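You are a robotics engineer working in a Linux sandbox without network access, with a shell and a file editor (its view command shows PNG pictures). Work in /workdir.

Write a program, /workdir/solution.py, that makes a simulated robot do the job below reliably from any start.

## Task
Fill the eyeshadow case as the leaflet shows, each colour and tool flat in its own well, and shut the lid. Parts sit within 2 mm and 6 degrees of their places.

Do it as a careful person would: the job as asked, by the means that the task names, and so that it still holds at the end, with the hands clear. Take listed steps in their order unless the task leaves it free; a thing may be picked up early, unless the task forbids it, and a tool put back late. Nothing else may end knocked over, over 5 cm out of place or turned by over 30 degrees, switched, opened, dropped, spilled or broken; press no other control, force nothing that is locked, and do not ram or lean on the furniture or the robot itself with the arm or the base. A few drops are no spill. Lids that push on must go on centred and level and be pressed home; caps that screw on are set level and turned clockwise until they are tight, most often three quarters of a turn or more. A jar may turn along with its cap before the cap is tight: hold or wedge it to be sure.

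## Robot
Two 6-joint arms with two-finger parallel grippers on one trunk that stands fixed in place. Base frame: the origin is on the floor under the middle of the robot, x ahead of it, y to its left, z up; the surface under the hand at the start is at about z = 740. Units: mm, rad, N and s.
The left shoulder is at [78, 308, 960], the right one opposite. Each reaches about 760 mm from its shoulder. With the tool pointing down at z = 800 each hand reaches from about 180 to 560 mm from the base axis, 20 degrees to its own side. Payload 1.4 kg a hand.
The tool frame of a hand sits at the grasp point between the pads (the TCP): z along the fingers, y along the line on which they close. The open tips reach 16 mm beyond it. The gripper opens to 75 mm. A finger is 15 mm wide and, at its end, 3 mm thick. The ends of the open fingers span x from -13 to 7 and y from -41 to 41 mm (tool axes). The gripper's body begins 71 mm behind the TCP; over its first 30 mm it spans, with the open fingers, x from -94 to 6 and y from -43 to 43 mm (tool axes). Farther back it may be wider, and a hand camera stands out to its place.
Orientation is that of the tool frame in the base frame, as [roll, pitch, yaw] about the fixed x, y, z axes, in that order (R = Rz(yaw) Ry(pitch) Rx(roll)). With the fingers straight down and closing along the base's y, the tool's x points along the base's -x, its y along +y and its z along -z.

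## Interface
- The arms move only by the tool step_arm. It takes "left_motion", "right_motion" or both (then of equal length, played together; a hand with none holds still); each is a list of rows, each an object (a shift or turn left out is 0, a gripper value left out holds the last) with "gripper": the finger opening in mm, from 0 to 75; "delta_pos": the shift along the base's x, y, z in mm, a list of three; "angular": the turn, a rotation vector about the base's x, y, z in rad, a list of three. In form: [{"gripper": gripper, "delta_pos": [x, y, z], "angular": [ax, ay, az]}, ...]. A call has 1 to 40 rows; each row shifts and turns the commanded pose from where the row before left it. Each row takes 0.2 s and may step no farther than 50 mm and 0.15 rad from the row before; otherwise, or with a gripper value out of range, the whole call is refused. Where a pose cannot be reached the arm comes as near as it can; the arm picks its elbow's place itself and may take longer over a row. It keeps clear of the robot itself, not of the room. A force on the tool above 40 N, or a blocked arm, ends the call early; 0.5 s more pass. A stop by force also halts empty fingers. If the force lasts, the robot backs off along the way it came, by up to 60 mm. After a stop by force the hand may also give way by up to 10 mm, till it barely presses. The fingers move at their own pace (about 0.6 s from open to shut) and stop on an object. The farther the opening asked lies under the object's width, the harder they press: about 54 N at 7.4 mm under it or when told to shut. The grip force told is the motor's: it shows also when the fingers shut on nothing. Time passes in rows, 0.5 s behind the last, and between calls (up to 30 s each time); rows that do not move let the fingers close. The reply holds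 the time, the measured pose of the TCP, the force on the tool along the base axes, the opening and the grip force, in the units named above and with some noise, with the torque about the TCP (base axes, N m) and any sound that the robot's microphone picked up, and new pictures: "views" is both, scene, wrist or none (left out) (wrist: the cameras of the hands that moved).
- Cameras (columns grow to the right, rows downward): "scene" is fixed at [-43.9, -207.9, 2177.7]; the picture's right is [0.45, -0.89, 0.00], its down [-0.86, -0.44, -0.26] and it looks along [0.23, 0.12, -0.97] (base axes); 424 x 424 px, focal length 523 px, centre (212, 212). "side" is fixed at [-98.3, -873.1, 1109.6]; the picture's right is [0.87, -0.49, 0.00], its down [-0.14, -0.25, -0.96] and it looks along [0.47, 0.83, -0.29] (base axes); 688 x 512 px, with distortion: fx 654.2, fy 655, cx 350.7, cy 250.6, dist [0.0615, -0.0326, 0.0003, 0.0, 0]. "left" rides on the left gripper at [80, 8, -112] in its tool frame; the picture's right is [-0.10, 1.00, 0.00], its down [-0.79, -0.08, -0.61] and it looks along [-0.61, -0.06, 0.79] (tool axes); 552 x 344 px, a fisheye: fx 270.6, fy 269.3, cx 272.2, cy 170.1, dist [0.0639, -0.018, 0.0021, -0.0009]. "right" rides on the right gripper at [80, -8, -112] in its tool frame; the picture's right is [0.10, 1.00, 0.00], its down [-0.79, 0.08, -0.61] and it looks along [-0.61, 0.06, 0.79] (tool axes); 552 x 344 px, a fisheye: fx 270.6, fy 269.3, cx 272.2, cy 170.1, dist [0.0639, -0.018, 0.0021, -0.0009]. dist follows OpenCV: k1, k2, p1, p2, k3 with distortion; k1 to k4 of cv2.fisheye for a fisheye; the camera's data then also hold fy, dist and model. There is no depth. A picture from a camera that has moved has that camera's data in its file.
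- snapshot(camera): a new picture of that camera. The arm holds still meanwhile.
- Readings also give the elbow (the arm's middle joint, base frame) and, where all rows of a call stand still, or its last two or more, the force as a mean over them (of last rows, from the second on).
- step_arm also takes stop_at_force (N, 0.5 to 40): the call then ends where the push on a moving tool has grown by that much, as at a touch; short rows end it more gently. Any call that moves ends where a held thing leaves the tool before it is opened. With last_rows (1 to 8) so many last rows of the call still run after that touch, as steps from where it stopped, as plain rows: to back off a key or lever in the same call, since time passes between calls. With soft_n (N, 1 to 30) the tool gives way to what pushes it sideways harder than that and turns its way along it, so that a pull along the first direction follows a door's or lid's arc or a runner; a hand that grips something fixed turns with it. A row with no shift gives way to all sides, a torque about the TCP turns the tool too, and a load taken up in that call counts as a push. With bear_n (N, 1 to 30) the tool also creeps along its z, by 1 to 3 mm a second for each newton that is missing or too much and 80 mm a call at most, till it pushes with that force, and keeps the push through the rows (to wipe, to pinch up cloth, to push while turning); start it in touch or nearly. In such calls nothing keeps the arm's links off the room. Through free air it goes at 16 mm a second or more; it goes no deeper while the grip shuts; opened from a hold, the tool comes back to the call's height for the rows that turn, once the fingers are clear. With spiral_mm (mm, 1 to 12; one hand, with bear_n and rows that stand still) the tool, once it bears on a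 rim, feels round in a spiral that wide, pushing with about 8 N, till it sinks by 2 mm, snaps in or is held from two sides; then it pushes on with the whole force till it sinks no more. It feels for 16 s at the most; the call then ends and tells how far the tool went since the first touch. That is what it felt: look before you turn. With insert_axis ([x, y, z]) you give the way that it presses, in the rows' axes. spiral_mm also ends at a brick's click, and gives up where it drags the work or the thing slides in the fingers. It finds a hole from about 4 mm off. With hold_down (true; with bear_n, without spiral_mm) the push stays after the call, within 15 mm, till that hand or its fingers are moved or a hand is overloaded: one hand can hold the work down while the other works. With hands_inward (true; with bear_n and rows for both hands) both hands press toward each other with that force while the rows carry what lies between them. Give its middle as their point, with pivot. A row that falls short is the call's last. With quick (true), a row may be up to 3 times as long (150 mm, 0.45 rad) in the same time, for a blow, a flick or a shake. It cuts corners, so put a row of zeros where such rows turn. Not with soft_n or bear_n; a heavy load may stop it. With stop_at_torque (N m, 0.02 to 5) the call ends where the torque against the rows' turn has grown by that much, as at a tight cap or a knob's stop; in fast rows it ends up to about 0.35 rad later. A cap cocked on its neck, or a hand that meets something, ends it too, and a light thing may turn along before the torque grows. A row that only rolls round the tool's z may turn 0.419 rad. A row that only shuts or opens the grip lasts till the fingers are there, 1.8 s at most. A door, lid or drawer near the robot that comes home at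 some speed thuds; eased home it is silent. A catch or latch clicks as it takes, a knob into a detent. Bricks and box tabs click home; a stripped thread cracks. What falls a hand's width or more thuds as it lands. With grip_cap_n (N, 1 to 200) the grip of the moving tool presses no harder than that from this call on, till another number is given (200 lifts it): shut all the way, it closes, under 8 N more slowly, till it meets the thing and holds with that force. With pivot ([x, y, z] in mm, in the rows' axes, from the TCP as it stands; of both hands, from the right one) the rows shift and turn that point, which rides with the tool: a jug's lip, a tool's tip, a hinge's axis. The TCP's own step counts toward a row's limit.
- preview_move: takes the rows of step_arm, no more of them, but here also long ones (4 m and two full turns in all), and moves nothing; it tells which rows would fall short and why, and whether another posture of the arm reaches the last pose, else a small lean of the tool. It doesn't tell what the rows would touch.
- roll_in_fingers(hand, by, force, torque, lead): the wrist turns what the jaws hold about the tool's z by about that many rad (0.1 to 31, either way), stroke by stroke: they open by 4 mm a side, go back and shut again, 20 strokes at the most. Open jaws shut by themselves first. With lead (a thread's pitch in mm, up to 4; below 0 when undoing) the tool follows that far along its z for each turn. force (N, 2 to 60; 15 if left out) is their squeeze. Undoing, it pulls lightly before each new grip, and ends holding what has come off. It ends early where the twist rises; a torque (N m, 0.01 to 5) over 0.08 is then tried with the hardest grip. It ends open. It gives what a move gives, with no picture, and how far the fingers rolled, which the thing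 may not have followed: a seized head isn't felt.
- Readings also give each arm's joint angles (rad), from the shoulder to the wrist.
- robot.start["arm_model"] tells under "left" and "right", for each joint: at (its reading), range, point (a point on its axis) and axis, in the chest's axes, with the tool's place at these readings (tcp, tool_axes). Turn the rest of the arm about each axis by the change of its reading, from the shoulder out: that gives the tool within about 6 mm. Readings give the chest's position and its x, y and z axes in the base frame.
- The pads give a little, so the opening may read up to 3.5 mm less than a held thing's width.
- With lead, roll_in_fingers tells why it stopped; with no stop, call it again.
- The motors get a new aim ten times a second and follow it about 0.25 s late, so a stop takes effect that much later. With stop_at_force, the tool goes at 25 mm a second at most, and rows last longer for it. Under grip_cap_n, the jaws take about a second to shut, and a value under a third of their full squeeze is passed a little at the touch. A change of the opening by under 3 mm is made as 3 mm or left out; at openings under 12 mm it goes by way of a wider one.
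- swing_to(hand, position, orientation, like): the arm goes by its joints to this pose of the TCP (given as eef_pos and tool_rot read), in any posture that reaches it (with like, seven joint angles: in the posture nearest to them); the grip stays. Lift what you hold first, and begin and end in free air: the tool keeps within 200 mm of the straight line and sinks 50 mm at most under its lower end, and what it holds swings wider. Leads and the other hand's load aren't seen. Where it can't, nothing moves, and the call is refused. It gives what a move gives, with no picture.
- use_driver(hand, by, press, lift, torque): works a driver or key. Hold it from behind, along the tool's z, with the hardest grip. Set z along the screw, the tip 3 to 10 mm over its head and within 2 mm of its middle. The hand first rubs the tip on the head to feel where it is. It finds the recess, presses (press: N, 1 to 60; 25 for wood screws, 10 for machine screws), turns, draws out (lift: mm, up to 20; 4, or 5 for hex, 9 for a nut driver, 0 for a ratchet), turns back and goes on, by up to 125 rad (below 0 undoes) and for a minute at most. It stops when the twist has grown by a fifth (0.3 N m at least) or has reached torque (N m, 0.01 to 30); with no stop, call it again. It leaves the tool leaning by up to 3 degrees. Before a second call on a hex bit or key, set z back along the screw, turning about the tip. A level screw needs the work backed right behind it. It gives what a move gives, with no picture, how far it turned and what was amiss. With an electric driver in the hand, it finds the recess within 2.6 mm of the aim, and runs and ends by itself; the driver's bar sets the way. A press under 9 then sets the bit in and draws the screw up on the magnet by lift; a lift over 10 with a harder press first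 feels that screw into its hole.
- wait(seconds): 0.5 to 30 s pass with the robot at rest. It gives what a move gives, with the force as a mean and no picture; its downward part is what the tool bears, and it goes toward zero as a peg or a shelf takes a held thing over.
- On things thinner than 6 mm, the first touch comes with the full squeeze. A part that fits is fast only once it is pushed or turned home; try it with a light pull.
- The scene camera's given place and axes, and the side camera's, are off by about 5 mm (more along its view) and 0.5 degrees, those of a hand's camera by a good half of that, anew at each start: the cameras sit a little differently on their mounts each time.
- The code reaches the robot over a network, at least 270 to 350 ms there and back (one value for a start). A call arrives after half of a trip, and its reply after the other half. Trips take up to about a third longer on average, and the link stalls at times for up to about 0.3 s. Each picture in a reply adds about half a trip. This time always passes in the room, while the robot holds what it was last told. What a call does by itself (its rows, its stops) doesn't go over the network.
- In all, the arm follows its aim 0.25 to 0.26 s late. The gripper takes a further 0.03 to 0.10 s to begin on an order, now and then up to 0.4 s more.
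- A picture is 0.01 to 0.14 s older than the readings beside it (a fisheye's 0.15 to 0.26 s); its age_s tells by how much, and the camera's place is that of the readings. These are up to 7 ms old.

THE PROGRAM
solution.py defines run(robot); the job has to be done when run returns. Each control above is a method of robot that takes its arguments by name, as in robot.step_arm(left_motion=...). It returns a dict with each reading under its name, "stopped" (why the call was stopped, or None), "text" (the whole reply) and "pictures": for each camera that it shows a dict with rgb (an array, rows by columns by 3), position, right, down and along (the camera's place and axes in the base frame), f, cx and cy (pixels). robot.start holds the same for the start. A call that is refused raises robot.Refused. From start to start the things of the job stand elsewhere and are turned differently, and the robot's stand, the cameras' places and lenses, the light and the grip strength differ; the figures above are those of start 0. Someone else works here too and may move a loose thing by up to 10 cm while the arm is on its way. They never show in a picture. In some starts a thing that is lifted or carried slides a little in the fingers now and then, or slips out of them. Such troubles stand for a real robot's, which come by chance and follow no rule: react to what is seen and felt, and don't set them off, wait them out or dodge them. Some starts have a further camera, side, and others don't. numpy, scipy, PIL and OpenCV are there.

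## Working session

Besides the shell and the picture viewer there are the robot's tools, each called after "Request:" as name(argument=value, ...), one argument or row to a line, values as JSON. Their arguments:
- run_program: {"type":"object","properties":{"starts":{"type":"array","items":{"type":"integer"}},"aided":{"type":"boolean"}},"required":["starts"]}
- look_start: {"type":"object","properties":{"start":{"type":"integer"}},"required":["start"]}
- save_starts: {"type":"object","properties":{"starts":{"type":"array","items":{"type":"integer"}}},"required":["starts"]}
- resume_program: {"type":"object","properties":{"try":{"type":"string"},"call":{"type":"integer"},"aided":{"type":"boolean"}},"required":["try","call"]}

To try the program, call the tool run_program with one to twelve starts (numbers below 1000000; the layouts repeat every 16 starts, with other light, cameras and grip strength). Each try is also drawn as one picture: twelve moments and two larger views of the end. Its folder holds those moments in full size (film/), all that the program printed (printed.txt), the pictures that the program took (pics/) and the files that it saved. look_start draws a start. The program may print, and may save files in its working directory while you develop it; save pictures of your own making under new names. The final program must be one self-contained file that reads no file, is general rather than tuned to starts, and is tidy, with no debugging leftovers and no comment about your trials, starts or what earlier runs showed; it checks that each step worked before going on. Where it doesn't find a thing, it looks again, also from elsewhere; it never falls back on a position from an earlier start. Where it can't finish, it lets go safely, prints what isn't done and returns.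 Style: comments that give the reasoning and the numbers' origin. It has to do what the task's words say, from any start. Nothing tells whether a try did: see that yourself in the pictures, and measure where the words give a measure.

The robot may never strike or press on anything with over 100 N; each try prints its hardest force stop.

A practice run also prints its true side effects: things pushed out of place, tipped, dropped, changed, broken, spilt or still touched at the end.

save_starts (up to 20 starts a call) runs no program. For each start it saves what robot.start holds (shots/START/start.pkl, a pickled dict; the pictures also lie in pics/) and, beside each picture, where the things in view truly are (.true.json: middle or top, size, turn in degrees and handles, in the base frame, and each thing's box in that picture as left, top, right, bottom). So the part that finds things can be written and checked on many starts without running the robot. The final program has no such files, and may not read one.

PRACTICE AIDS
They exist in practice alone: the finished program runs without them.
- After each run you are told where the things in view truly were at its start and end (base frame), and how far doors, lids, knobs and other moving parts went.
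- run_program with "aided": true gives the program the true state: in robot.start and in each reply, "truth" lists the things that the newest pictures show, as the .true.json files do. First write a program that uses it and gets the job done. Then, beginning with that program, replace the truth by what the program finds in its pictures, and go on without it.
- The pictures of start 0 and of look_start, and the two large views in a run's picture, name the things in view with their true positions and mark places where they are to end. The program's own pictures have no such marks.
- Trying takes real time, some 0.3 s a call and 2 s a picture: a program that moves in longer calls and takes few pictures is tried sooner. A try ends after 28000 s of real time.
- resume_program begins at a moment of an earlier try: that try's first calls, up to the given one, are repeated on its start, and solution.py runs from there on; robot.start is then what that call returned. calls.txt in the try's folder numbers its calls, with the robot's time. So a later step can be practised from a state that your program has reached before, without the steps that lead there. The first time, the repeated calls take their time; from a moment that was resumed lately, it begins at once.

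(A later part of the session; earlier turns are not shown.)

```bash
    def gap(self, X, but=None):
        """Distance of points from everything but the ground and the thing at the place `but`."""
        gap = self.fixed(X)
        middle = X.reshape(-1, 3).mean(0)
        span = np.linalg.norm(X - middle, axis=-1).max()
        for fit in self.loose:
            if np.linalg.norm(fit.p - middle) < span + 45 and (but is None or np.linalg.norm(fit.p - but) > 14):
                gap = np.minimum(gap, fit.shape.distance(X, fit.p, fit.R))
        return gap

    def crowding(self, p, R, width, but=None, low=False):
        """A cost for how near a hand comes to things; infinite where it would touch. `low`: the tips work on the ground."""
        fingers, body = (p + points @ R.T for points in (finger_points(width), body_points(width)))
        X = np.concatenate([fingers, body])
        gap = np.minimum(self.gap(X, but), X[:, 2] - ground(X, 3) + np.r_[np.full(len(fingers), 99.0 * low), np.zeros(len(body))])
        tight = min(gap[:len(fingers)].min() + 2, gap[len(fingers):].min() - 2)
        return np.inf if tight < 0 else 6 * max(0, 1 - tight / 9) ** 2
E
cat > p6_move.py <<'E'


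# ---------------------------------------------------------------- moving

class Stuck(Exception):
    """A step cannot be done from where things are."""


class Mover:
    """The two arms, moved one at a time while the other waits at its side of the table."""

    def __init__(self, robot):
        self.robot = robot
        self.arms = [Arm(name, robot.start) for name in HANDS]
        self.room, self.busy, self.stopped = None, None, None

    def send(self, arm, aims=(), still=0, look=False, learn=True, **options):
        """Run the arm through these aims. Gives its camera's view if asked; self.stopped tells of an early end."""
        aims = list(aims)
        aims += [aims[-1] if aims else arm.aim] * (still + 2 * look)
        while True:
            part, aims = aims[:40], aims[40:]
            before = arm.q
            reply = self.robot.step_arm(**{arm.name + "_motion": arm.rows(part)}, **options,
                                        **({"views": "wrist"} if look and not aims else {}))
            for each in self.arms:
                each.read(reply)
            self.stopped = reply["stopped"]
            arm.aim = arm.motors.copy() if self.stopped else part[-1]
            if self.stopped:
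                LOG('STOPPED', self.stopped) #DEV
            if self.stopped or not aims:
                break
        if learn and not self.stopped:
            # A joint that has just moved trails its aim by its friction.
            lag = arm.aim - arm.q
            for k, way in enumerate((-1, 1)):
                fresh = (way * (arm.q - before) > 0.004) & (way * lag > 0.2 * arm.FRICTION) & (way * lag < 2.2 * arm.FRICTION)
                arm.lag[k] += 0.25 * fresh * (lag - arm.lag[k])
        if look:
            return arm.view(reply["pictures"][arm.name]) if arm.name in reply["pictures"] else self.snap(arm)

    def snap(self, arm):
        return self.send(arm, look=True, learn=False)

    def grip(self, arm, opening, look=False):
        """Move the fingers alone. Their jolt shakes the joints toward the aim, so the aim is first set where they are."""
        self.send(arm, [arm.motors], learn=False) if np.abs(arm.aim - arm.motors).max() > 0.004 else None
        arm.opening = float(opening)
        return self.send(arm, still=3, look=look, learn=False)

    def glide(self, arm, p, R, speed=12, share=0.8, look=False):
        """One short move, with allowance for friction."""
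        goal = arm.nearest(p, R)
        return self.send(arm, arm.paced([goal + arm.lead(goal - arm.q, share)], speed), still=1, look=look)

    def creep(self, arm, p, R, within=0.8, tries=5):
        """Close in on a pose: each joint that is short gets its aim moved on by what is missing."""
        for _ in range(tries):
            at, axes = arm.pose()
            turned = turn_of(R @ axes.T)
            if np.linalg.norm(p - at - np.cross(turned, TIP * axes[:, 2]) * 0) < within and np.linalg.norm(turned) < 0.02:
                break
            goal = arm.nearest(p, R)
            missing, lag = goal - arm.q, arm.aim - arm.q
            lead = arm.lead(missing, 0.85)
            lead = np.where(lag * np.sign(missing) > np.abs(lead), lag, lead)
            short = np.abs(missing) > 0.0012 * within * np.array([1, 1, 1, 2, 3, 6])
            aim = np.where(short, goal + np.clip(lead, -2.5 * arm.FRICTION, 2.5 * arm.FRICTION), arm.aim)
            self.send(arm, np.linspace(arm.aim, aim, 3)[1:])
        LOG('creep', _, p - arm.pose()[0], np.degrees(turn_of(R @ arm.pose()[1].T))) #DEV
        return np.linalg.norm(p - arm.pose()[0])

    def route(self, arm, p, R, but=None):
        """Joint poses that lead to a pose, as low as is clear: what slips out on the way should not fall far."""
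        (here, axes), goal, width = arm.pose(), arm.nearest(p, R), max(arm.width, arm.opening)
        points = np.concatenate([finger_points(width), body_points(width)])
        best = (-np.inf, None)
        for height in (-99, 32, 50, 80, 130, 170):
            for front in (False, True):
                ends = [(at + UP * max(0, height - at[2]), a) for at, a in ((here, axes), (p, R))]
                poses = ends[:1] + [(np.r_[min(at[0], 20), at[1:]], a) for at, a in ends if front and at[0] > 20] + ends[1:]
                corners = [arm.q] + [arm.nearest(*pose) for pose in poses] + [goal]
                way = [arm.pose(q) for a, b in zip(corners[1:-2], corners[2:-1]) for q in np.linspace(a, b, 14)]
                X = np.array([at + points @ a.T for at, a in way])
                gap = np.minimum(self.room.gap(X, but), X[..., 2] - ground(X, 5)).min(1)
                # The arm strays some 10 mm from a fast path; a held pan hangs 5 mm below the tips.
                spare = gap.min() - min(16, max(gap[0], 6) - 1, max(gap[-1], 6) - 1) if height < 0 else gap.min() - 16
                if spare >= 0 and (height > 0 or gap.min() > 14 or np.linalg.norm(p - here) < 25):
                    return corners[1:]
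                if gap.min() > best[0] + 2 and height > 0:
                    best = (gap.min(), corners[1:])
        LOG('tight route', best[0]) #DEV
        return best[1]

    def travel(self, arm, p, R, opening=None, look=False, but=None):
        if self.busy not in (None, arm):
            self.park(self.busy)
        self.busy = arm
        if opening is not None:
            arm.opening = float(opening)
        corners = self.route(arm, p, R, but)
        last = next((c for c in corners[-2::-1] if np.abs(c - corners[-1]).max() > 0.01), arm.q)
        # Coming down, the soft arm is late anyway; the allowance for friction is kept small.
        corners[-1] = corners[-1] + arm.lead(corners[-1] - last, 0.6)
        return self.send(arm, arm.paced(corners, 42), still=1, look=look)

    def parking(self, arm):
        p = arm.chain.base * [1, 1, 0] + [170, 190 * arm.side, 930]
        return arm.chain.inverse(p, tool_axes(0.84 * arm.side))[0]

    def park(self, arm):
        q = self.parking(arm)
        corners = self.route(arm, *arm.pose(q)) if self.room else [q]
        self.send(arm, arm.paced(corners, 45))
        self.busy = None

    def look_at(self, arm, target, distance=175, facing=(), unlike=(), opening=None):
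        """A picture of a place. The camera should see the sides `facing`, and not from the directions `unlike`."""
        place, _ = arm.mount()
        width = arm.opening if opening is None else opening
        options = []
        for yaw in arm.bearing(target) + rad([0, -30, 30, -60, 60, -90, 90, -110, 110]):
            for pitch in rad([0, 15, 30, 42, -18]):
                R = tool_axes(yaw, pitch)
                # The picture is free of the fingers up to 29 degrees from the tool's axis, and wide to the sides.
                for aside in (0, -0.5, 0.5):
                    sight = R @ unit([-0.33, aside, 1])
                    for far in (1, 1.25, 1.6):
                        p = target - sight * distance * far - R @ place
                        cost = 0.5 * arm.effort(p, R) + 3 * (far - 1) + abs(aside) + 0.2 * abs(wrap(yaw - arm.bearing(target)))
                        cost += sum(12 * max(0, 0.75 + sight @ n) for n in facing)
                        cost += sum(14 * max(0, 0.5 - np.linalg.norm(sight - unit(target - eye))) for eye in unlike)
                        if cost < np.inf and p[2] > 22:
                            options.append((cost, len(options), p, R))
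        for cost, _, p, R in sorted(options):
            if self.room.crowding(p - 10 * UP, R, width) < 1.5:
                return self.travel(arm, p, R, opening, look=True)
        raise Stuck("no clear place to look from")
E
cat > p7_plan.py <<'E'


# ---------------------------------------------------------------- choosing grips and places

def axes_from(y, z):
    return np.c_[np.cross(y, z), y, z]


class Grip:
    """A tool pose that takes a thing, with the thing's width between the fingers and its pose in the tool."""

    def __init__(self, arm, p, R, width, fit, cost, kind):
        self.arm, self.p, self.R, self.width, self.cost, self.kind = arm, p, R, width, cost, kind
        self.opening = min(width + 15, 75)
        self.hold(fit.p, fit.R, p, R)

    def hold(self, at, axes, p, R):
        self.at, self.axes = (at - p) @ R, R.T @ axes

    def tool(self, at, axes):
        """The tool's pose when the thing has this one."""
        R = axes @ self.axes.T
        return at - R @ self.at, R


def bite(fit, R, width):
    """Where the tool, turned so, gets the most of a pan's side between its pads: the place, and a cost."""
    middle = fit.p - fit.R[:, 2] * PAN_HEIGHT / 2
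    down = unit(-UP + R[2, 1] * R[:, 1])
    points = np.concatenate([finger_points(width), finger_points(width + 15)]) @ R.T
    shifts = np.arange(-7, 7.1)[:, None] * np.cross(down, R[:, 1])
    starts = middle - R @ [1, 0, TIP] + shifts
    X = starts[:, None] + points
    # The tips stay 3.5 mm over the bottom of a level pan, so that it can enter its well, 3.8 mm deep.
    floor = np.maximum(ground(X, 2) + 2.5, middle[2] - 1 if fit.flat else -np.inf)
    if fit.flat and fit.floor == WELL_Z:
        floor = ground(X) + 0.3
    places = starts + np.minimum((X[..., 2] - floor).min(1) / -down[2], 4)[:, None] * down
    x, _, z = np.moveaxis((middle + np.arange(-4, 4.1)[:, None] * fit.R[:, 2] - places[:, None]) @ R, -1, 0)
    depth = np.minimum.reduce([TIP - z, 6.2 - x, 0.74 * (x + 4.3) + 0.67 * (TIP - z)])
    held = np.clip(0.4 + depth / 3, 0, 1).sum(1) - 0.01 * np.abs(x[:, 4] - 1)
    best = held.argmax()
    return places[best], np.inf if held[best] < 1.8 else 0.8 * max(0, 5.5 - held[best]) ** 2


def grips(room, arm, fit):
    """All ways for an arm to take a pan by two opposite sides."""
    shape, normal = fit.shape, fit.R[:, 2]
    spin = arm.bearing(fit.p) - np.arctan2(fit.R[1, 0], fit.R[0, 0]) if shape.round and fit.flat else 0.0
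    count = 24 if shape.round else 4
    pitches = [0, 7, 14, 21, 27, 33, 38, 43, 47, 50, -10, -20, -30, -38] if fit.flat else np.arange(-135, 136, 15)
    for k in range(count):
        y = fit.R @ heading(spin + 2 * np.pi * k / count)
        width = 2 * shape.half[k % 2]
        for pitch in pitches:
            R = axes_from(y, turn(-y * rad(pitch)) @ -normal)
            if R[2, 2] > -0.5 or abs(y[2]) > 0.6 or arm.effort(fit.p - R[:, 2] * TIP + 8 * heading(arm.bearing(fit.p) + np.pi), R) == np.inf:
                continue
            p, cost = bite(fit, R, width)
            cost += arm.effort(p, R)
            if cost < np.inf:
                cost += room.crowding(p, R, width + 15, fit.p, low=True)
            if cost < np.inf:
                yield Grip(arm, p, R, width, fit, cost, (0 if shape.round else k, pitch))


def lowest(shape, at, axes, z):
    """The place `at`, raised or lowered till the thing's lowest point is at height z."""
    return at + UP * (z - shape.hull(at, axes)[:, 2].min())


def entries(room, grip, name):
    """Ways to put a held pan into its well: (cost, the pan's axes there, the way it slides, its tilt on the way)."""
    shape, arm, seat = SHAPE[name], grip.arm, WELL[name]
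    if shape.round:
        facing = np.arctan2(*(grip.axes.T @ [0, 1, 0])[1::-1]) - np.pi / 2
        spins = arm.bearing(seat) + rad([0, -20, 20, -45, 45, -70, 70, -90, 90]) - facing
    else:
        spins = (0, np.pi)
    found = []
    for spin in spins:
        axes = turn([0, 0, spin])
        p, R = grip.tool(seat, axes)
        cost = arm.effort(p, R)
        if cost == np.inf or (p + finger_points(grip.width) @ R.T)[:, 2].min() < -2.0:
            continue
        cost += room.crowding(p, R, grip.width + 5, seat, low=True)
        ahead = unit(np.cross(R[:, 1], UP))
        for sign in (-1, 1):
            if shape.round:
                slide = sign * ahead
                slope = slide * ENTRY_SLOPE
            else:
                slide = np.sign(sign * ahead + 0.5 * unit(np.cross(UP, ahead))) * [1, 1, 0]
                slope = slide * 2.6 / (2 * np.r_[shape.half[::-1], 1])
            tilted = turn(np.cross(UP, slope)) @ axes
            p, R = grip.tool(lowest(shape, seat - 2.5 * slide, tilted, -2), tilted)
            found.append((cost + 0.3 * arm.effort(p, R) + room.crowding(p, R, grip.width, seat, low=True)
                          + 0.3 * (sign > 0), axes, slide, tilted))
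    return sorted((f for f in found if f[0] < np.inf), key=lambda f: f[0])


ENTRY_SLOPE = 0.16


def resting_places(room, arms, name, fit):
    """Free spots on the board for a pan, by how well one arm reaches both them and the pan's well."""
    x, y = np.meshgrid(np.arange(-70, 171, 24.0), np.arange(-300, 301, 24.0))
    X = np.stack([x.ravel(), y.ravel(), np.full(x.size, BOARD_Z + PAN_HEIGHT)], 1)
    size = np.linalg.norm(fit.shape.half) if not fit.shape.round else fit.shape.half[0]
    gap = np.minimum(room.gap(X, fit.p), outside(X, -CASE, CASE)) - size
    far = [np.maximum(np.linalg.norm((X - a.base())[:, :2], axis=1), np.linalg.norm((WELL.get(name, np.zeros(3)) - a.base())[:2])) for a in arms]
    cost = (np.maximum(np.min(far, axis=0) - 470, 0) / 70) ** 2 + np.linalg.norm(X - fit.p, axis=1) / 300 + 3 * np.maximum(0, 1 - gap / 35) ** 2
    return X[gap > 12], cost[gap > 12]


def lay_downs(room, grip, shape, spots, tilts):
    """Ways to set a held pan down on the board with one of these tilts: (cost, its place, its axes)."""
    arm, found = grip.arm, []
    places, costs = spots
    reach = np.linalg.norm((places - arm.base())[:, :2], axis=1)
    normal = grip.axes[:, 2]
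    for k in np.argsort(costs + (np.maximum(reach - 490, 0) / 70) ** 2 + (np.maximum(260 - reach, 0) / 40) ** 2)[:4]:
        for tilt in tilts:
            # The pan's normal lies in the plane of the pads; the tool's pitch sets its tilt.
            pitch = wrap(np.arctan2(normal[0], -normal[2]) + tilt)
            if not rad(-42) < pitch < rad(50):
                continue
            for yaw in arm.bearing(places[k]) + rad([0, -45, 45]):
                axes = tool_axes(yaw, pitch) @ grip.axes
                at = lowest(shape, places[k], axes, BOARD_Z)
                p, R = grip.tool(at, axes)
                drop = max(0, BOARD_Z + 0.5 - (p + finger_points(grip.width) @ R.T)[:, 2].min())
                cost = costs[k] + 0.5 * arm.effort(p, R) + 0.3 * drop + (min(abs(tilt), abs(np.pi / 2 - abs(tilt))) / 0.35) ** 2
                if cost < np.inf:
                    found.append((cost + room.crowding(p + drop * UP, R, grip.width + 12, at, low=True), at + drop * UP, axes))
    return sorted((f for f in found if f[0] < np.inf), key=lambda f: f[0])
E
cat > p8_job.py <<'E'


# ---------------------------------------------------------------- the job

class Job(Mover):
    def __init__(self, robot):
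        super().__init__(robot)
        self.seen = []
        self.done = set()

    # ---- getting to know the place

    def set_up(self):
        for arm in self.arms:
            self.park(arm)
        for _ in range(3):
            p, yaw, leaflet, score = find_station(self.robot.snapshot(camera="scene")["pictures"]["scene"])
            if score > 0.45:
                break
        else:
            raise Stuck("the case is not in the scene camera's picture")
        LOG('station', p, yaw, leaflet, score) #DEV
        for arm in self.arms:
            arm.origin, arm.yaw = p, yaw
        self.room = Room(leaflet, [arm.base() for arm in self.arms])
        for arm in self.arms:
            self.calibrate(arm)

    def calibrate(self, arm):
        """Learn the arm's and the camera's errors: from the fingers over the light board, then from the case."""
        def from_above(x, y, z, yaw, opening, pitch=0):
            p = np.array([x, y * arm.side, z], float)
            poses = [(p, tool_axes(arm.bearing(p) + yaw * arm.side, rad(a))) for a in range(pitch, 50, 4)]
            pose = min(poses, key=lambda pose: arm.effort(*pose))
            return self.travel(arm, *pose, opening, look=True)

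        fingers = [from_above(-30, 250, 110, 0.3, 75), self.grip(arm, 30, look=True)]
        arm.find_fingers(fingers[0])
        cases = []
        for stop in ((0, 70, 130, 0, 45), (-10, 60, 75, 0.8, 45), (0, 40, 70, -0.5, 45), (-10, 110, 65, 1.3, 45),
                     (10, 100, 100, -1.0, 45), (30, 10, 60, 0.2, 45, 24), (20, 130, 50, 0.4, 45)):
            cases.append(from_above(*stop))
            arm.find_case(cases[-1], 40 if len(cases) == 1 else 16)
            arm.calibrate(cases, fingers, (14, 8, 5))
        misfit = arm.calibrate(cases, fingers, (3, 3))
        LOG('calibrated', arm.name, misfit, arm.errors) #DEV
        if misfit > 1.0:
            raise Stuck(f"the {arm.name} camera does not agree with its arm")
        arm.learnt = arm.errors.copy()
        for view in fingers[:1] + cases[::2]:
            arm.place(view)
            view.board = board_colour(view) if board_colour(view) is not None else view.board
            self.note(view)
        for x, y in ((200, 250), (-70, 280), (-90, 90)):
            self.note(self.look_at(arm, np.array([x, y * arm.side, BOARD_Z]), 270))

    # ---- keeping track of the pans

    def note(self, view, near=None, radius=0.0):
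        """Enter the pans in a picture; they replace earlier sights of the same spot."""
        found = find_pans(view, near, radius)
        for fits in found:
            same = [old for old in self.seen if np.linalg.norm(old[0].p - fits[0].p) < 14]
            if near is not None or all(fits[0].doubt < old[0].doubt for old in same):
                self.seen = [old for old in self.seen if all(old is not s for s in same)] + [fits]
        self.forget()
        LOG('note', [(f[0].name, *f[0].p.round().tolist(), round(np.degrees(f[0].tilt)), round(f[0].doubt, 1)) for f in found]) #DEV
        return found

    def forget(self, place=None):
        if place is not None:
            self.seen = [fits for fits in self.seen if np.linalg.norm((fits[0].p - place)[:2]) > 14]
        best = {}
        for fit in sorted((fits[0] for fits in self.seen), key=lambda f: -f.doubt):
            best[fit.name] = fit
        self.room.loose = [f[0] for f in self.seen if f[0] is best[f[0].name] or f[0].doubt < 3.5]

    def nearer_arm(self, p):
        return min(self.arms, key=lambda arm: np.linalg.norm((p - arm.base())[:2]) - 60 * (arm is self.busy))

    def inspect(self, fits):
        """Look at a pan from near, and from a second side if one picture leaves its pose open. None if it is gone."""
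        arm, sights = self.nearer_arm(fits[0].p), []
        arm.errors = arm.learnt.copy()
        for _ in range(3):
            rivals = [f for f in fits if f.cost < fits[0].cost + 12]
            view = self.look_at(arm, fits[0].p, facing=[f.R[:, 2] for f in rivals[:2]], unlike=[s.view.p for s in sights or fits[0].sights])
            place = fits[0].p
            self.forget(place)
            new = [f for f in self.note(view, place, 110) if np.linalg.norm(f[0].p - place) < 16]
            if not new:
                return None
            sights.append(new[0][0].sights[-1])
            if len(sights) == 1:
                if new[0][0].flat and fits[0].flat and new[0][0].name == fits[0].name:
                    return new[0][0]
                fits = new[0]
                continue
            joint = [rest(f.shape, sights, f.p, f.R) for f in new[0] + [f for f in fits if f.shape is new[0][0].shape]]
            fits = sorted((named(f) for f in joint if f), key=lambda f: f.cost) or new[0]
            if fits[0].support > 0.7:
                self.forget(place)
                self.seen.append(fits[:1])
                self.forget()
                return fits[0]
            fits, sights = new[0], sights[-1:]
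        return fits[0]

    def find(self, name):
        for _ in range(6):
            spots = sorted((fits for fits in self.seen if fits[0].name == name), key=lambda fits: fits[0].doubt)
            if not spots:
                break
            fit = self.inspect(spots[0])
            if fit and fit.name == name:
                return fit
        raise Stuck(f"the {name} pan is not to be seen")

    def seated(self, fit, name):
        """In its well the pan has 0.9 mm of play; on the rim it would be 2 mm higher or more, or tilted."""
        off = fit.p - WELL[name]
        square = fit.shape.round or abs(fit.R[0, 0]) < 0.07
        return fit.name == name and fit.flat and fit.floor == WELL_Z and np.linalg.norm(off[:2]) < 1.8 and abs(off[2]) < 1.3 and square

    # ---- moving one pan

    def plan(self, fit, name):
        """The best grip, and whether it leads to the well or first to a spot on the board."""
        spots = resting_places(self.room, self.arms, name, fit)
        tilts = rad([0, 15, -15, 30, -30, 45, -45])
        best = (np.inf, None, False)
        for arm in self.arms:
            after = {}
            for grip in sorted(grips(self.room, arm, fit), key=lambda g: g.cost):
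                cost = grip.cost + 0.7 * (arm is not self.busy)
                if cost > best[0]:
                    break
                if grip.kind not in after:
                    ways = entries(self.room, grip, name) if fit.flat else []
                    aside = lay_downs(self.room, grip, fit.shape, spots, tilts[:1] if fit.flat else tilts)
                    after[grip.kind] = min((ways[0][0] if ways else np.inf, True), (aside[0][0] + 3.5 if aside else np.inf, False))
                if cost + after[grip.kind][0] < best[0]:
                    best = (cost + after[grip.kind][0], grip, after[grip.kind][1])
        if best[1] is None:
            raise Stuck(f"no hand can take the {name} pan")
        LOG('plan', name, best[0], best[1].arm.name, best[1].kind, best[1].cost, best[2]) #DEV
        return best[1], best[2]

    def take(self, grip, fit):
        """Close the fingers on a pan and lift it. False if it has moved away, or is not held."""
        arm, shape = grip.arm, fit.shape
        arm.errors = arm.learnt.copy()
        back = unit(UP - grip.R[:, 2])
        view = self.travel(arm, grip.p + 22 * back, grip.R, grip.opening, look=True, but=fit.p)
        now = follow(view, shape, fit.p, fit.R, (7, 3.5, 2.5), np.array([4, 4, 2, 6, 6, 10]))
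        if now is None:
            LOG('gone') #DEV
            self.forget(fit.p)
            self.note(view, fit.p, 130)
            return False
        # The last picture counts most: it shares the arm's small errors with the grip itself.
        now = Fit(shape, now.sights, fit.p, fit.R, np.array([5, 5, 1.0, 1.5, 1.5, 5]) if fit.flat else np.array([3, 3, 1.5, 3, 3, 3]), give=0.07)
        axes = now.R if not shape.round else turn(np.cross(fit.R[:, 2], now.R[:, 2])) @ fit.R
        axes = levelled(axes) if fit.flat else axes
        p, R = grip.tool(now.p, axes)
        LOG('take', fit.p, now.p - fit.p, np.degrees(turn_of(axes @ fit.R.T)), now.support) #DEV
        self.glide(arm, p + 7 * back, R)
        self.creep(arm, p + 4 * UP, R, 1.5, 2)
        self.creep(arm, p, R)
        grip.hold(now.p, axes, *arm.pose())
        view = self.grip(arm, grip.width - SQUEEZE, look=True)
        LOG('closed', arm.width, arm.squeeze, p - arm.pose()[0]) #DEV
        self.forget(fit.p)
        if not self.holding(grip):
            self.grip(arm, grip.opening)
            self.glide(arm, p + 25 * back, R)
            self.note(self.look_at(arm, fit.p), fit.p, 110)
            return False
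        grip.hold(now.p, axes, *arm.pose())
        self.feel(grip, shape, view, 1.0)
        self.glide(arm, p + 25 * back, R)
        return True

    def holding(self, grip):
        return grip.width - 4.2 < grip.arm.width < grip.width + 2.5 and grip.arm.squeeze > 4

    def feel(self, grip, shape, view, spread):
        """Measure how the pan sits in the fingers. The pads centre it and square it to themselves."""
        normal = unit(grip.axes[:, 2] * [1, 0, 1])
        long = unit(np.cross(np.cross(normal, grip.axes[:, 0]), normal))
        if not shape.round:
            long = np.array([0, np.sign(long[1]), 0]) if abs(long[1]) > 0.7 else unit(long * [1, 0, 1])
        p, R = grip.arm.pose()
        at, axes = p + R @ (grip.at * [1, 0, 1]), R @ np.c_[long, np.cross(normal, long), normal]
        fit = follow(view, shape, at, axes, (7, 3.5, 2.5), np.array([3, 3, 2, 8, 8, 4]))
        if fit is None:
            LOG('not felt') #DEV
            return False
        fit = Fit(shape, fit.sights, at, axes, np.array([3, 3, spread, 8, 8, 3]), give=0.07)
        grip.hold(fit.p, fit.R, p, R)
        LOG('held', grip.at, grip.axes[:, 2], 'moved', fit.p - at, np.degrees(turn_of(fit.R @ axes.T)), 'grow', fit.grow, fit.support) #DEV
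        return True

    def press_through(self, arm, poses, rows=4):
        """Slow moves in touch with something: friction is allowed for, but nothing is learnt from the lag."""
        aims, last, aim = [], arm.q, arm.aim
        for pose in poses:
            goal = arm.nearest(*pose)
            lead = arm.lead(goal - last)
            lead = np.where(np.abs(goal - last) > 0.002, lead, aim - last)
            aims += list(np.linspace(aim, goal + lead, rows + 1)[1:])
            last, aim = goal, aims[-1]
        self.send(arm, aims, still=1, learn=False)

    def insert(self, grip, name):
        """Dip the low edge of the tilted pan into the well, slide it to the wall, and lay it level."""
        arm, shape, seat = grip.arm, SHAPE[name], WELL[name]
        for attempt in range(3):
            ways = entries(self.room, grip, name)
            if not ways:
                return False
            _, axes, slide, tilted = ways[min(attempt, len(ways) - 1)]
            short = seat - 2.5 * slide
            if attempt == 0:
                self.travel(arm, *grip.tool(lowest(shape, short, tilted, 20), tilted), but=seat)
            else:
                self.glide(arm, *grip.tool(lowest(shape, short, tilted, 14), tilted))
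            view = self.glide(arm, *grip.tool(lowest(shape, short, tilted, 8), tilted), look=True)
            if not self.holding(grip):
                return False
            arm.trim(view)
            LOG('trim', arm.pose()[0] - arm.pose(errors=arm.learnt)[0]) #DEV
            if not self.feel(grip, shape, view, 1.0):
                return False
            self.creep(arm, *grip.tool(lowest(shape, short, tilted, 3), tilted), 1.0, 4)
            self.press_through(arm, [grip.tool(lowest(shape, short, tilted, -4), tilted)])
            SHOW(self, grip, 'dip', seat, slide) #DEV
            self.press_through(arm, [grip.tool(lowest(shape, seat + 1.5 * slide, tilted, -6), tilted)])
            SHOW(self, grip, 'slide', seat, slide) #DEV
            self.press_through(arm, [grip.tool(seat + 1.0 * slide - 3 * UP, axes)])
            SHOW(self, grip, 'level', seat, slide) #DEV
            view = self.snap(arm)
            arm.trim(view)
            self.feel(grip, shape, view, 1.0)
            SHOW(self, grip, 'seen', seat, slide) #DEV
            p, R = arm.pose()
            bottom = shape.hull(p + R @ grip.at, R @ grip.axes)[len(shape.corners):, 2]
            if bottom.mean() < -1.6 and bottom.max() < 0.3:
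                break
        p, R = arm.pose()
        self.grip(arm, grip.width + 5)
        self.glide(arm, p + 25 * UP, R)
        return True

    def put_down(self, grip, fit, name):
        arm = grip.arm
        ways = lay_downs(self.room, grip, fit.shape, resting_places(self.room, self.arms, name, fit), rad([0, 15, -15, 30, -30, 45, -45]))
        if not ways:
            raise Stuck(f"no room to set the {name} pan down")
        _, at, axes = ways[0]
        p, R = grip.tool(at, axes)
        LOG('put down', at, axes[:, 2]) #DEV
        self.travel(arm, p + 20 * UP, R)
        self.glide(arm, p + 4 * UP, R)
        self.creep(arm, p, R, 1.5, 3)
        self.grip(arm, grip.width + 10)
        self.glide(arm, p + 30 * unit(UP - R[:, 2]), R)
        return at

    def fill(self, name):
        for _ in range(7):
            fit = self.find(name)
            LOG('found', name, fit.p, fit.R[:, 2], fit.floor, fit.flat, 'off', fit.p - WELL[name], fit.doubt, fit.sights[-1].colour / fit.sights[-1].view.board) #DEV
            if self.seated(fit, name):
                return
            grip, direct = self.plan(fit, name)
            if not self.take(grip, fit):
                continue
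            if direct and self.insert(grip, name):
                place = WELL[name]
            elif self.holding(grip):
                place = self.put_down(grip, fit, name)
            else:
                place = grip.arm.pose()[0] * [1, 1, 0]
            view = self.look_at(grip.arm, place, opening=45)
            grip.arm.trim(view)
            for fits in self.note(view, place, 40):
                LOG('after', fits[0].name, fits[0].p - WELL[name], fits[0].floor, fits[0].flat, fits[0].tilt, [(f.floor, f.flat, round(f.cost)) for f in fits]) #DEV
                if self.seated(fits[0], name):
                    return
        raise Stuck(f"the {name} pan does not go into its well")

    def do(self):
        self.set_up()
        for name in WELL:
            try:
                self.fill(name)
                self.done.add(name)
                LOG('DONE', name) #DEV
            except Stuck as why:
                print(why)
        if self.busy:
            self.park(self.busy)


SQUEEZE = 6.0


def run(robot):
    Job(robot).do()
E
cat > devtail.py <<'E'

# ---- development recorder
import pickle as _pk, traceback as _tb, time as _tm
np.set_printoptions(suppress=True,precision=2,linewidth=250)
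_S=dict(n=0,t=0,views=[],f=None,truth={})
def _fmt(a):
    if isinstance(a,(float,np.floating)): return f'{a:.2f}'
    if isinstance(a,(list,tuple)): return '('+' '.join(_fmt(x) for x in a)+')'
    return str(a)
def LOG(*a):
    if _S['f']: _S['f'].write(f"{_S['n']} {_S['t']:.0f} "+' '.join(_fmt(x) for x in a)+'\n'); _S['f'].flush()
def SHOW(job,grip,tag,seat,slide):
    p,R=grip.arm.pose(); d=p+R@grip.at-seat; n=R@grip.axes[:,2]; u=unit(slide); v=np.cross(UP,u)
    LOG(' ',tag,np.array([d@u,d@v,d[2]]),'tilt',np.degrees([n@u,n@v]).round(1),'lag',((grip.arm.aim-grip.arm.q)*1e3).round(),'tips',(p+finger_points(grip.width)@R.T)[:,2].min(),'F',_S.get(grip.arm.name+'F'))
class _Rec:
    def __init__(s,r): s._r=r; s.start=r.start; s.Refused=r.Refused
    def __getattr__(s,k):
        f=getattr(s._r,k)
        def g(**kw):
            r=f(**kw); _S['n']+=1; _S['t']=r.get('time_s',_S['t'])
            for h in HANDS:
                if h+'_contact_force' in r: _S[h+'F']=np.round(r[h+'_contact_force'])
            for t in r.get('truth') or []: _S['truth'][t['name']]=t
            if 'sound' in r['text'].lower() or 'thud' in r['text'] or 'click' in r['text']: LOG('SOUND',[l for l in r['text'].split('\n') if 'sound' in l.lower() or 'thud' in l or 'click' in l])
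            return r
        return g
_view=Arm.view
def _v(self,pic):
    v=_view(self,pic); v.call=_S['n']; v.hand=self.name; _S['views'].append(dict(call=_S['n'],hand=self.name,q=v.q,width=v.width,errors=self.errors.copy(),learnt=self.learnt.copy(),board=v.board,meta={k:x for k,x in pic.items() if k!='rgb'})); return v
Arm.view=_v
_init=Mover.__init__
def _i(self,robot): _init(self,robot); _S['job']=self
Mover.__init__=_i
_run=run
def run(robot):
    _S['f']=open('log.txt','w'); t=_tm.process_time()
    try: (globals().get('experiment') or _run)(_Rec(robot))
    except Exception: LOG(_tb.format_exc()); print(_tb.format_exc()[-500:])
    LOG('END cpu',_tm.process_time()-t)
    j=_S['job']; st={k:v for k,v in robot.start.items() if k!='pictures'}
    _pk.dump(dict(start=st,views=_S['views'],origin=j.arms[0].origin,yaw=j.arms[0].yaw,leaflet=j.room.leaflet if j.room else None,learnt={a.name:a.learnt for a in j.arms},truth=_S['truth']),open('rec.pkl','wb'))
E
cat > build.py <<'E'
import glob,sys,re,os
os.chdir(os.path.dirname(os.path.abspath(__file__)))
src=''.join(open(f).read() for f in sorted(glob.glob('p[0-9]_*.py')))
if 'final' in sys.argv: src=''.join(l for l in src.splitlines(True) if '#DEV' not in l)
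else: src+=open('devtail.py').read()+''.join(open(f).read() for f in sys.argv[1:])
compile(src,'s','exec'); open('../solution.py','w').write(src); print(len(src.splitlines()),'lines')
E
python3 - <<'E'
s=open('/workdir/dev/lib.py').read()
s=s.replace("open('/tmp/sol.py'","SRC+=open(HERE+'/devtail.py').read()\nopen('/tmp/sol.py'")
open('/workdir/dev/lib.py','w').write(s)
E
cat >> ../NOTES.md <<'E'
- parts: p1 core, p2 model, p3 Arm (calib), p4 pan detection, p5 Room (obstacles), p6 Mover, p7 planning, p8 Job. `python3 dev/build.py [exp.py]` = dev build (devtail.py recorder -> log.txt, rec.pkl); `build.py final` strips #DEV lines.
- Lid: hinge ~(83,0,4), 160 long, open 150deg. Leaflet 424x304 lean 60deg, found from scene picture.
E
cat > t_plan.py <<'E'
from lib import *
import json
sys.path.insert(0,'..')
from tr import truth
class FakeRobot: pass
for s in map(int,sys.argv[1:]):
    S=pickle.load(open(f'../shots/{s}/start.pkl','rb')); r=FakeRobot(); r.start=S; j=Job(r)
    p,yaw,leaf,sc=find_station(S['pictures']['scene'])
    for a in j.arms: a.origin=p
    j.room=Room(leaf,[a.base() for a in j.arms]); T=truth(s); F={}
    for n,t in T.items():
        n=n.replace(' eyeshadow pan','').replace('deep ','').replace(' pan',''); c=np.array(t['centre'])-p; c[2]+=.5
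        if t['tilt']>3: continue
        f=Fit.__new__(Fit); f.shape=SHAPE[n]; f.R=turn([0,0,rad(t['yaw'])]); f.p=c+4.5*UP; f.flat=True; f.floor=f.p[2]-9; f.name=n; F[n]=f
    j.room.loose=list(F.values()); out=[]
    for n,f in F.items():
        t=time.time()
        try: g,d=j.plan(f,n); out.append(f"{n}:{g.arm.name[0]}{g.kind[1]}{'' if d else '*'}({g.cost:.1f},{time.time()-t:.1f}s)")
        except Stuck as e: out.append(n+':NONE')
    print(s,' '.join(out))
E
python3 t_plan.py 0 2 10 13
```

```text
0 white:l0(0.1,0.8s) yellow:l27(1.1,0.4s) orange:r0(0.4,0.9s) red:l21(0.8,0.5s) pink:l27(1.1,0.6s) purple:l33(1.3,0.5s) green:l0(0.2,0.5s) teal:l0(0.1,0.8s) blue:l0(0.1,0.7s) grey:l14(0.6,0.5s) black:r27(1.3,0.8s) rose:r0(0.3,0.1s) bronze:r0(0.1,0.1s)
2 yellow:NONE red:l14(0.6,0.4s) pink:l21(0.8,0.4s) purple:l33(1.6,0.2s) teal:l0(0.1,0.3s) blue:l0(0.1,0.3s) grey:l27(1.1,0.2s) brown:l14(0.6,0.4s) black:l21(0.8,0.4s) pearl:r33(1.3,0.1s) champagne:r21(0.8,0.2s) rose:r14(0.8,0.2s)
10 yellow:l47(3.1,0.4s) purple:NONE green:l14(0.6,0.7s) teal:l21(0.8,0.6s) blue:r27(1.1,1.0s) grey:l33(1.3,0.4s) pearl:r27(1.1,0.2s) champagne:r21(0.8,0.1s) rose:r14(0.9,0.4s) bronze:r14(0.6,0.2s)
13 white:r0(0.7,0.7s) yellow:l27(1.6,0.4s) orange:r-10(1.2,1.0s) red:l33(1.3,0.8s) pink:r0(0.7,0.9s) purple:r47(4.7,0.3s) green:l14(0.6,0.5s) teal:l14(0.6,0.8s) grey:NONE brown:r0(0.3,1.1s) black:r0(0.1,1.0s) pearl:r7(0.4,0.2s) rose:r0(0.1,0.1s) bronze:r0(0.2,0.1s)
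```

```bash
cd /workdir; python3 dev/build.py
```

```text
1451 lines
```

Request:
run_program(
  starts=[0],
  aided=true,
)

```text
start 0: the program ran to its end; ended at 3109 s after 1508 calls; force stops 0; side effects: none; picture: runs/006_start0/film.png
truly, at the start (base frame, mm): white eyeshadow pan middle [409.0, 74.0, 756.0], turned -85.0 degrees; yellow eyeshadow pan middle [584.0, 82.0, 756.0], turned 83.0 degrees; orange eyeshadow pan middle [306.0, 136.0, 756.0], turned -116.0 degrees; red eyeshadow pan middle [473.0, 132.0, 756.0], turned -11.0 degrees; pink eyeshadow pan middle [459.0, 210.0, 756.0], turned -121.0 degrees; purple eyeshadow pan middle [583.0, 199.0, 756.0], turned 98.0 degrees; green eyeshadow pan middle [473.0, 74.0, 756.0], turned 26.0 degrees; teal eyeshadow pan middle [361.0, 93.0, 756.0], turned 172.0 degrees; blue eyeshadow pan middle [288.0, 212.0, 756.0], turned 119.0 degrees; grey eyeshadow pan middle [548.0, 154.0, 756.0], turned 86.0 degrees; brown eyeshadow pan middle [271.0, 28.0, 751.0], turned 13.0 degrees; black eyeshadow pan middle [409.0, 170.0, 756.0], turned -106.0 degrees; deep pearl pan middle [290.0, -457.0, 754.0], turned 44.0 degrees; deep champagne pan middle [358.0, -453.0, 755.0], turned 158.0 degrees; deep rose pan middle [351.0, -350.0, 756.0], turned 84.0 degrees; deep bronze pan middle [447.0, -443.0, 756.0], turned -169.0 degrees
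truly, at the end (base frame, mm): white eyeshadow pan middle [402.0, -4.0, 760.0], turned -87.0 degrees; yellow eyeshadow pan middle [402.0, -47.0, 760.0], turned 60.0 degrees; orange eyeshadow pan middle [402.0, -89.0, 760.0], turned -35.0 degrees; red eyeshadow pan middle [402.0, -130.0, 760.0], turned -125.0 degrees; pink eyeshadow pan middle [402.0, -173.0, 760.0], turned 141.0 degrees; purple eyeshadow pan middle [324.0, -289.0, 756.0], turned -2.0 degrees; green eyeshadow pan middle [359.0, -5.0, 760.0], turned 26.0 degrees; teal eyeshadow pan middle [363.0, -48.0, 764.0], turned -93.0 degrees; blue eyeshadow pan middle [323.0, 187.0, 756.0], turned 102.0 degrees; grey eyeshadow pan middle [548.0, 154.0, 756.0], turned 86.0 degrees; brown eyeshadow pan middle [268.0, 28.0, 750.0], turned 13.0 degrees; black eyeshadow pan middle [409.0, 170.0, 756.0], turned -106.0 degrees; deep pearl pan middle [394.0, -289.0, 756.0], turned 2.0 degrees; deep champagne pan middle [357.0, -460.0, 752.0], turned 166.0 degrees; deep rose pan middle [321.0, -362.0, 756.0], turned -14.0 degrees; deep bronze pan middle [388.0, -385.0, 756.0], turned 165.0 degrees
solution.py:713: RuntimeWarning: invalid value encountered in log
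  hue = np.log((colour / np.exp(shade)[:, None] + 0.2) / (known + 0.2))
no clear place to look from
no clear place to look from
the rose pan does not go into its well
the bronze pan does not go into its well
the white pan does not go into its well
the purple pan does not go into its well
the teal pan does not go into its well
bot.step_arm(**{arm.name + "_motion": arm.rows(part)}, **options,
                                **({"views": "wrist"} if look and not aims else {}))
  File "solution.py", line 1430, in g
    r=f(**kw); _S['n']+=1; _S['t']=r.get('time_s',_S['t'])
    return self._answer()
           ~~~~~~~~~~~~^^
Refused: row 1 steps farther than a row can; nothing moved
```

```bash
cd /workdir; wc -l dev/p*.py; wc -l runs/006_start0/log.txt; cut -c1-230 runs/006_start0/log.txt | grep -v ' note ' | head -90
```

```text
  229 dev/p1_core.py
  128 dev/p2_model.py
  188 dev/p3_arm.py
  215 dev/p4_pans.py
   64 dev/p5_room.py
  139 dev/p6_move.py
  137 dev/p7_plan.py
  310 dev/p8_job.py
   21 dev/prof.py
 1431 total
1138 runs/006_start0/log.txt
3 6 station [ 386.  -112.   759.6] 0.00 ([250.  48.   0.] -0.01) 0.95
13 46 calibrated left 0.39 [10.71  4.15  1.27  1.01  0.13  0.6  -1.92  3.22  3.66 -0.48 -0.56 -0.44  0.02 -0.48  0.75  0.1   0.37 -0.09]
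27 107 calibrated right 0.28 [-6.07  8.85  0.35  1.85  0.51  1.08  1.17 -5.54 -6.69 -0.92 -0.82 -0.41  0.86  2.15 -0.86 -0.13 -0.19 -0.12]
32 134 found pearl [-101.93 -348.46   -1.74] [ 0.   -0.36  0.93] -19.60 False off [-157.13 -443.64   -6.94] 1.20 [1.4  1.33 1.21]
32 134 plan pearl 5.24 right (0 15) 0.19 False
33 139 take [-101.93 -348.46   -1.74] [ 0.49  1.06 -1.61] [0.73 0.85 0.27] 0.98
35 143 creep 1 [-0.45  1.19 -0.14] [ 0.51  0.56 -0.31]
39 148 creep 4 [ 0.31  0.18 -0.13] [-0.07 -0.03  0.34]
41 151 closed 48.10 32.40 [ 0.8  -0.18 -0.33]
41 151 held [-1.5  -0.1   9.67] [-0.24  0.01 -0.97] moved [ 0.35 -0.54  0.05] [-0.86 -0.15  0.08] grow 0.00 0.91
42 153 put down [   2.   -180.      7.15] [0.47 0.03 0.88]
47 163 creep 2 [ 0.46  1.19 -0.06] [ 0.32  0.04 -0.18]
51 171 after pearl [ -60.33 -276.34   -3.22] -7.60 True 0.00 ((-7.60 True 18))
52 175 found pearl [  -5.64 -181.      1.12] [ 0. -0.  1.] -7.60 True off [ -60.84 -276.18   -4.08] 1.39 [1.57 1.49 1.36]
52 175 plan pearl 0.70 right (3 0) 0.38 True
53 182 take [  -5.64 -181.      1.12] [ 0.02 -0.99  0.01] [-0.13 -0.07  0.22] 0.62
55 185 creep 1 [-1.43  0.02  0.42] [0.03 0.25 0.06]
57 188 creep 2 [-0.74 -0.08  0.24] [-0.03  0.15  0.02]
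59 191 closed 27.00 31.60 [-0.26 -0.19  0.32]
59 191 held [2.18 0.71 9.12] [-0.01 -0.01 -1.  ] moved [-0.65 -1.04  1.1 ] [-0.65  0.47  0.48] grow 0.05 0.53
62 200 trim [-2.84 -0.99 -2.12]
62 200 held [2.51 0.4  8.53] [-0.02 -0.   -1.  ] moved [-0.38  0.45  0.53] [ 0.3   0.39 -0.26] grow 0.02 0.90
64 203 creep 2 [0.3  0.15 0.75] [ 0.02  0.24 -0.16]
65 205   dip [-3.36 -0.94  9.56] tilt [5.9 1.8] lag [ -5.  19.   5. -35.  -6.  -3.] tips 6.01 F [-5. -3.  1.]
66 206   slide [-2.41 -0.96  8.12] tilt [5.9 2. ] lag [ 16.  22.  24. -29.  -4.  17.] tips 4.62 F [-3. -4.  5.]
67 208   level [-0.48 -1.49  7.34] tilt [0.2 0.8] lag [ -4.  38. -17.   5.  -8.  -4.] tips 4.90 F [-10.  -7.   3.]
68 210 held [2.44 0.08 7.67] [-0.1  -0.01 -0.99] moved [0.05 0.07 0.87] [0.46 4.89 0.43] grow 0.04 0.93
68 210   seen [-0.83 -1.81  8.94] tilt [-3.5 -2.5] lag [ -4.  36. -12.   2.  -7.  -4.] tips 5.62 F [-6. -3.  2.]
68 210 put down [   2.   -180.      6.38] [ 0.21 -0.    0.98]
71 216 creep 1 [ 0.71 -0.05 -0.78] [ 0.18 -0.18  0.18]
75 224 after pearl [ -51.49 -275.89   -3.29] -7.60 True 0.01 ((-7.60 True 19) (-7.60 True 23))
86 281 found rose [ -39.64 -240.42    1.06] [0. 0. 1.] -7.60 True off [ -94.84 -208.69   -4.14] 2.97 [1.56 1.09 1.11]
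86 281 plan rose 0.44 right (1 0) 0.39 True
87 286 take [ -39.64 -240.42    1.06] [-0.27 -0.2  -0.6 ] [ 0.   -0.1  -0.09] 0.84
90 291 creep 1 [-1.65 -0.13  0.14] [-0.03 -0.13 -0.15]
93 295 creep 3 [-0.23  0.37  0.1 ] [-0.02 -0.05 -0.23]
95 298 closed 27.00 32.10 [0.18 0.52 0.15]
95 298 held [1.34 0.07 9.97] [-0.02  0.01 -1.  ] moved [-0.16 -0.87  0.43] [-1.05 -0.56  0.19] grow 0.02 0.90
98 307 trim [-0.66 -0.58 -1.06]
98 307 held [ 1.83 -0.1   9.75] [ 0. -0. -1.] moved [-0.51 -0.1   0.16] [ 0.19 -1.03 -0.19] grow 0.01 0.87
100 310 creep 2 [0.89 0.01 0.39] [ 0.1  -0.09  0.25]
101 312   dip [-2.96 -0.2   7.42] tilt [6.  1.7] lag [  1.  27.  10. -23.   4. -12.] tips 5.05 F [-1. -1.  4.]
102 314   slide [-1.87 -0.88  7.4 ] tilt [6.2 1.6] lag [ 13.  23.  26. -34.  -1.  15.] tips 4.96 F [ 1. -0.  5.]
103 315   level [-2.11 -1.3   5.14] tilt [0.8 0.2] lag [ -5.  30.   2. -10. -21.  -5.] tips 3.88 F [-4. -1.  3.]
104 317 held [ 2.05 -0.09  9.1 ] [-0.02 -0.   -1.  ] moved [-0.22 -0.08  0.65] [0.19 1.33 0.13] grow 0.03 0.77
104 317   seen [-2.96 -0.56  5.4 ] tilt [-0.2 -0.7] lag [ -5.  31.   1.  -8. -19.  -5.] tips 3.51 F [-3. -1.  4.]
106 321 trim [-0.82 -0.48 -2.34]
106 321 held [ 2.22 -0.28  8.65] [-0.03 -0.   -1.  ] moved [-0.14 -0.26  0.48] [0.02 0.5  0.04] grow 0.02 0.83
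109 325 creep 3 [0.58 0.44 0.46] [ 0.19 -0.09  0.15]
110 327   dip [-2.36 -0.57  7.42] tilt [ 5.6 -1.6] lag [ -5.  24.  14. -22.  -6.  -8.] tips 4.06 F [3. 2. 5.]
111 328   slide [-1.99  0.08  7.92] tilt [ 6.4 -2. ] lag [ 11.  31. -13. -15.  -5.  12.] tips 4.37 F [-8. -5.  3.]
112 330   level [-2.29 -0.15  5.53] tilt [ 0.7 -0.1] lag [ -4.   1.  16. -48. -13.  -1.] tips 3.16 F [4. 3. 3.]
113 332 held [ 2.61 -0.36  8.15] [-0.04 -0.01 -1.  ] moved [-0.4  -0.36  0.49] [0.3  0.33 0.04] grow 0.02 0.93
113 332   seen [-3.46  0.11  6.51] tilt [ 0.8 -0.6] lag [ -4.   2.  15. -48. -13.  -1.] tips 3.64 F [4. 2. 3.]
113 332 put down [ -70.   -228.      3.22] [ 0.07 -0.02  1.  ]
117 339 creep 2 [-0.09  0.55  0.02] [ 0.01 -0.21  0.08]
121 346 after rose [-120.22 -197.66   -4.14] -7.60 True 0.00 ((-7.60 True 15))
122 351 found rose [ -66.56 -227.47    0.62] [0.01 0.   1.  ] -7.60 True off [-121.76 -195.74   -4.58] 1.29 [1.44 1.01 1.04]
122 351 plan rose 0.16 right (1 0) 0.11 True
123 355 take [ -66.56 -227.47    0.62] [-0.98 -0.26 -0.49] [ 0.05 -0.37 -0.71] 0.75
126 360 creep 1 [-2.41 -1.28 -0.2 ] [-0.53  0.49 -0.04]
131 366 creep 4 [ 1.69 -1.11  0.04] [-0.38 -0.18 -0.03]
133 369 closed 27.00 32.30 [ 1.38 -1.06 -0.14]
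133 369 held [-0.82 -0.07 10.11] [-0.    0.02 -1.  ] moved [ 0.26 -0.11  0.59] [-1.22  0.37  0.55] grow 0.02 0.79
136 377 trim [-0.75 -0.61 -1.15]
136 377 held [-0.22  0.16  9.73] [-0.01  0.01 -1.  ] moved [-0.63  0.18  0.32] [-0.61  0.7   0.24] grow 0.02 0.71
140 382 creep 3 [1.6  0.59 0.12] [ 0.36 -0.21 -0.23]
141 384   dip [-3.13  0.84  6.85] tilt [6.  1.4] lag [ -6.  24.  11. -27. -11.   9.] tips 4.38 F [0. 1. 5.]
142 386   slide [-2.81  0.22  4.2 ] tilt [6.1 1.7] lag [ 17.  19.  17. -20.  -8.  17.] tips 1.76 F [ 4. -0.  6.]
143 388   level [-1.49 -1.14  5.21] tilt [1.  0.3] lag [ -6.  36.  -6.  -2. -22.  -6.] tips 3.92 F [-4. -2.  5.]
144 389 held [-0.79  0.36  9.21] [-0.12  0.   -0.99] moved [0.56 0.36 0.53] [-0.04  6.13  0.15] grow 0.02 0.81
144 389   seen [-2.71 -1.53  5.83] tilt [-3.6 -3.6] lag [ -6.  35.  -5.  -2. -22.  -6.] tips 4.00 F [-4. -2.  4.]
144 389 put down [ -70.   -228.      6.96] [ 0.24 -0.03  0.97]
147 396 creep 1 [-0.69 -0.14  0.1 ] [-0.14  0.22 -0.09]
151 403 after rose [-124.88 -196.66   -3.96] -7.60 True 0.00 ((-7.60 True 12))
152 407 found rose [ -71.25 -226.74    0.46] [0.01 0.   1.  ] -7.60 True off [-126.45 -195.01   -4.74] 1.35 [1.46 1.01 1.05]
152 407 plan rose 0.19 right (1 0) 0.15 True
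153 411 take [ -71.25 -226.74    0.46] [-0.79 -0.14 -0.47] [ 0.16 -0.4  -0.76] 0.84
155 415 creep 1 [ 1.13  0.33 -0.44] [ 0.28 -0.09 -0.09]
156 416 creep 1 [0.46 0.01 0.61] [-0.   -0.04 -0.  ]
158 419 closed 27.00 32.20 [0.73 0.11 0.42]
158 419 held [-0.18  0.15  9.55] [-0.01  0.01 -1.  ] moved [0.48 0.08 0.65] [-0.49  0.52  0.71] grow 0.03 0.79
161 427 trim [-0.75 -0.5  -0.94]
161 427 held [0.46 0.03 8.98] [-0.02  0.   -1.  ] moved [-0.69  0.06  0.5 ] [-0.18  0.55  0.54] grow 0.02 0.75
164 431 creep 3 [0.24 0.22 0.61] [ 0.11  0.03 -0.08]
165 432   dip [-3.59  0.37  7.46] tilt [6.  1.6] lag [ -6.  26.  10. -21.   6.   9.] tips 4.19 F [2. 1. 4.]
166 434   slide [-2.24 -0.03  6.03] tilt [6.1 1.8] lag [ 16.  23.  18. -23.   5.  16.] tips 2.79 F [ 1. -1.  6.]
167 436   level [-1.77 -1.02  4.81] tilt [0.9 0.4] lag [ -4.  35.  -8.   1. -23.  -7.] tips 2.74 F [-4. -2.  4.]
168 437 held [0.43 0.54 8.21] [-0.08  0.01 -1.  ] moved [0.01 0.54 0.77] [-0.26  3.66  0.25] grow 0.03 0.82
168 437   seen [-2.11 -1.27  5.5 ] tilt [-1.5 -2.3] lag [ -4.  35.  -7.   1. -23.  -7.] tips 2.64 F [-4. -2.  3.]
```

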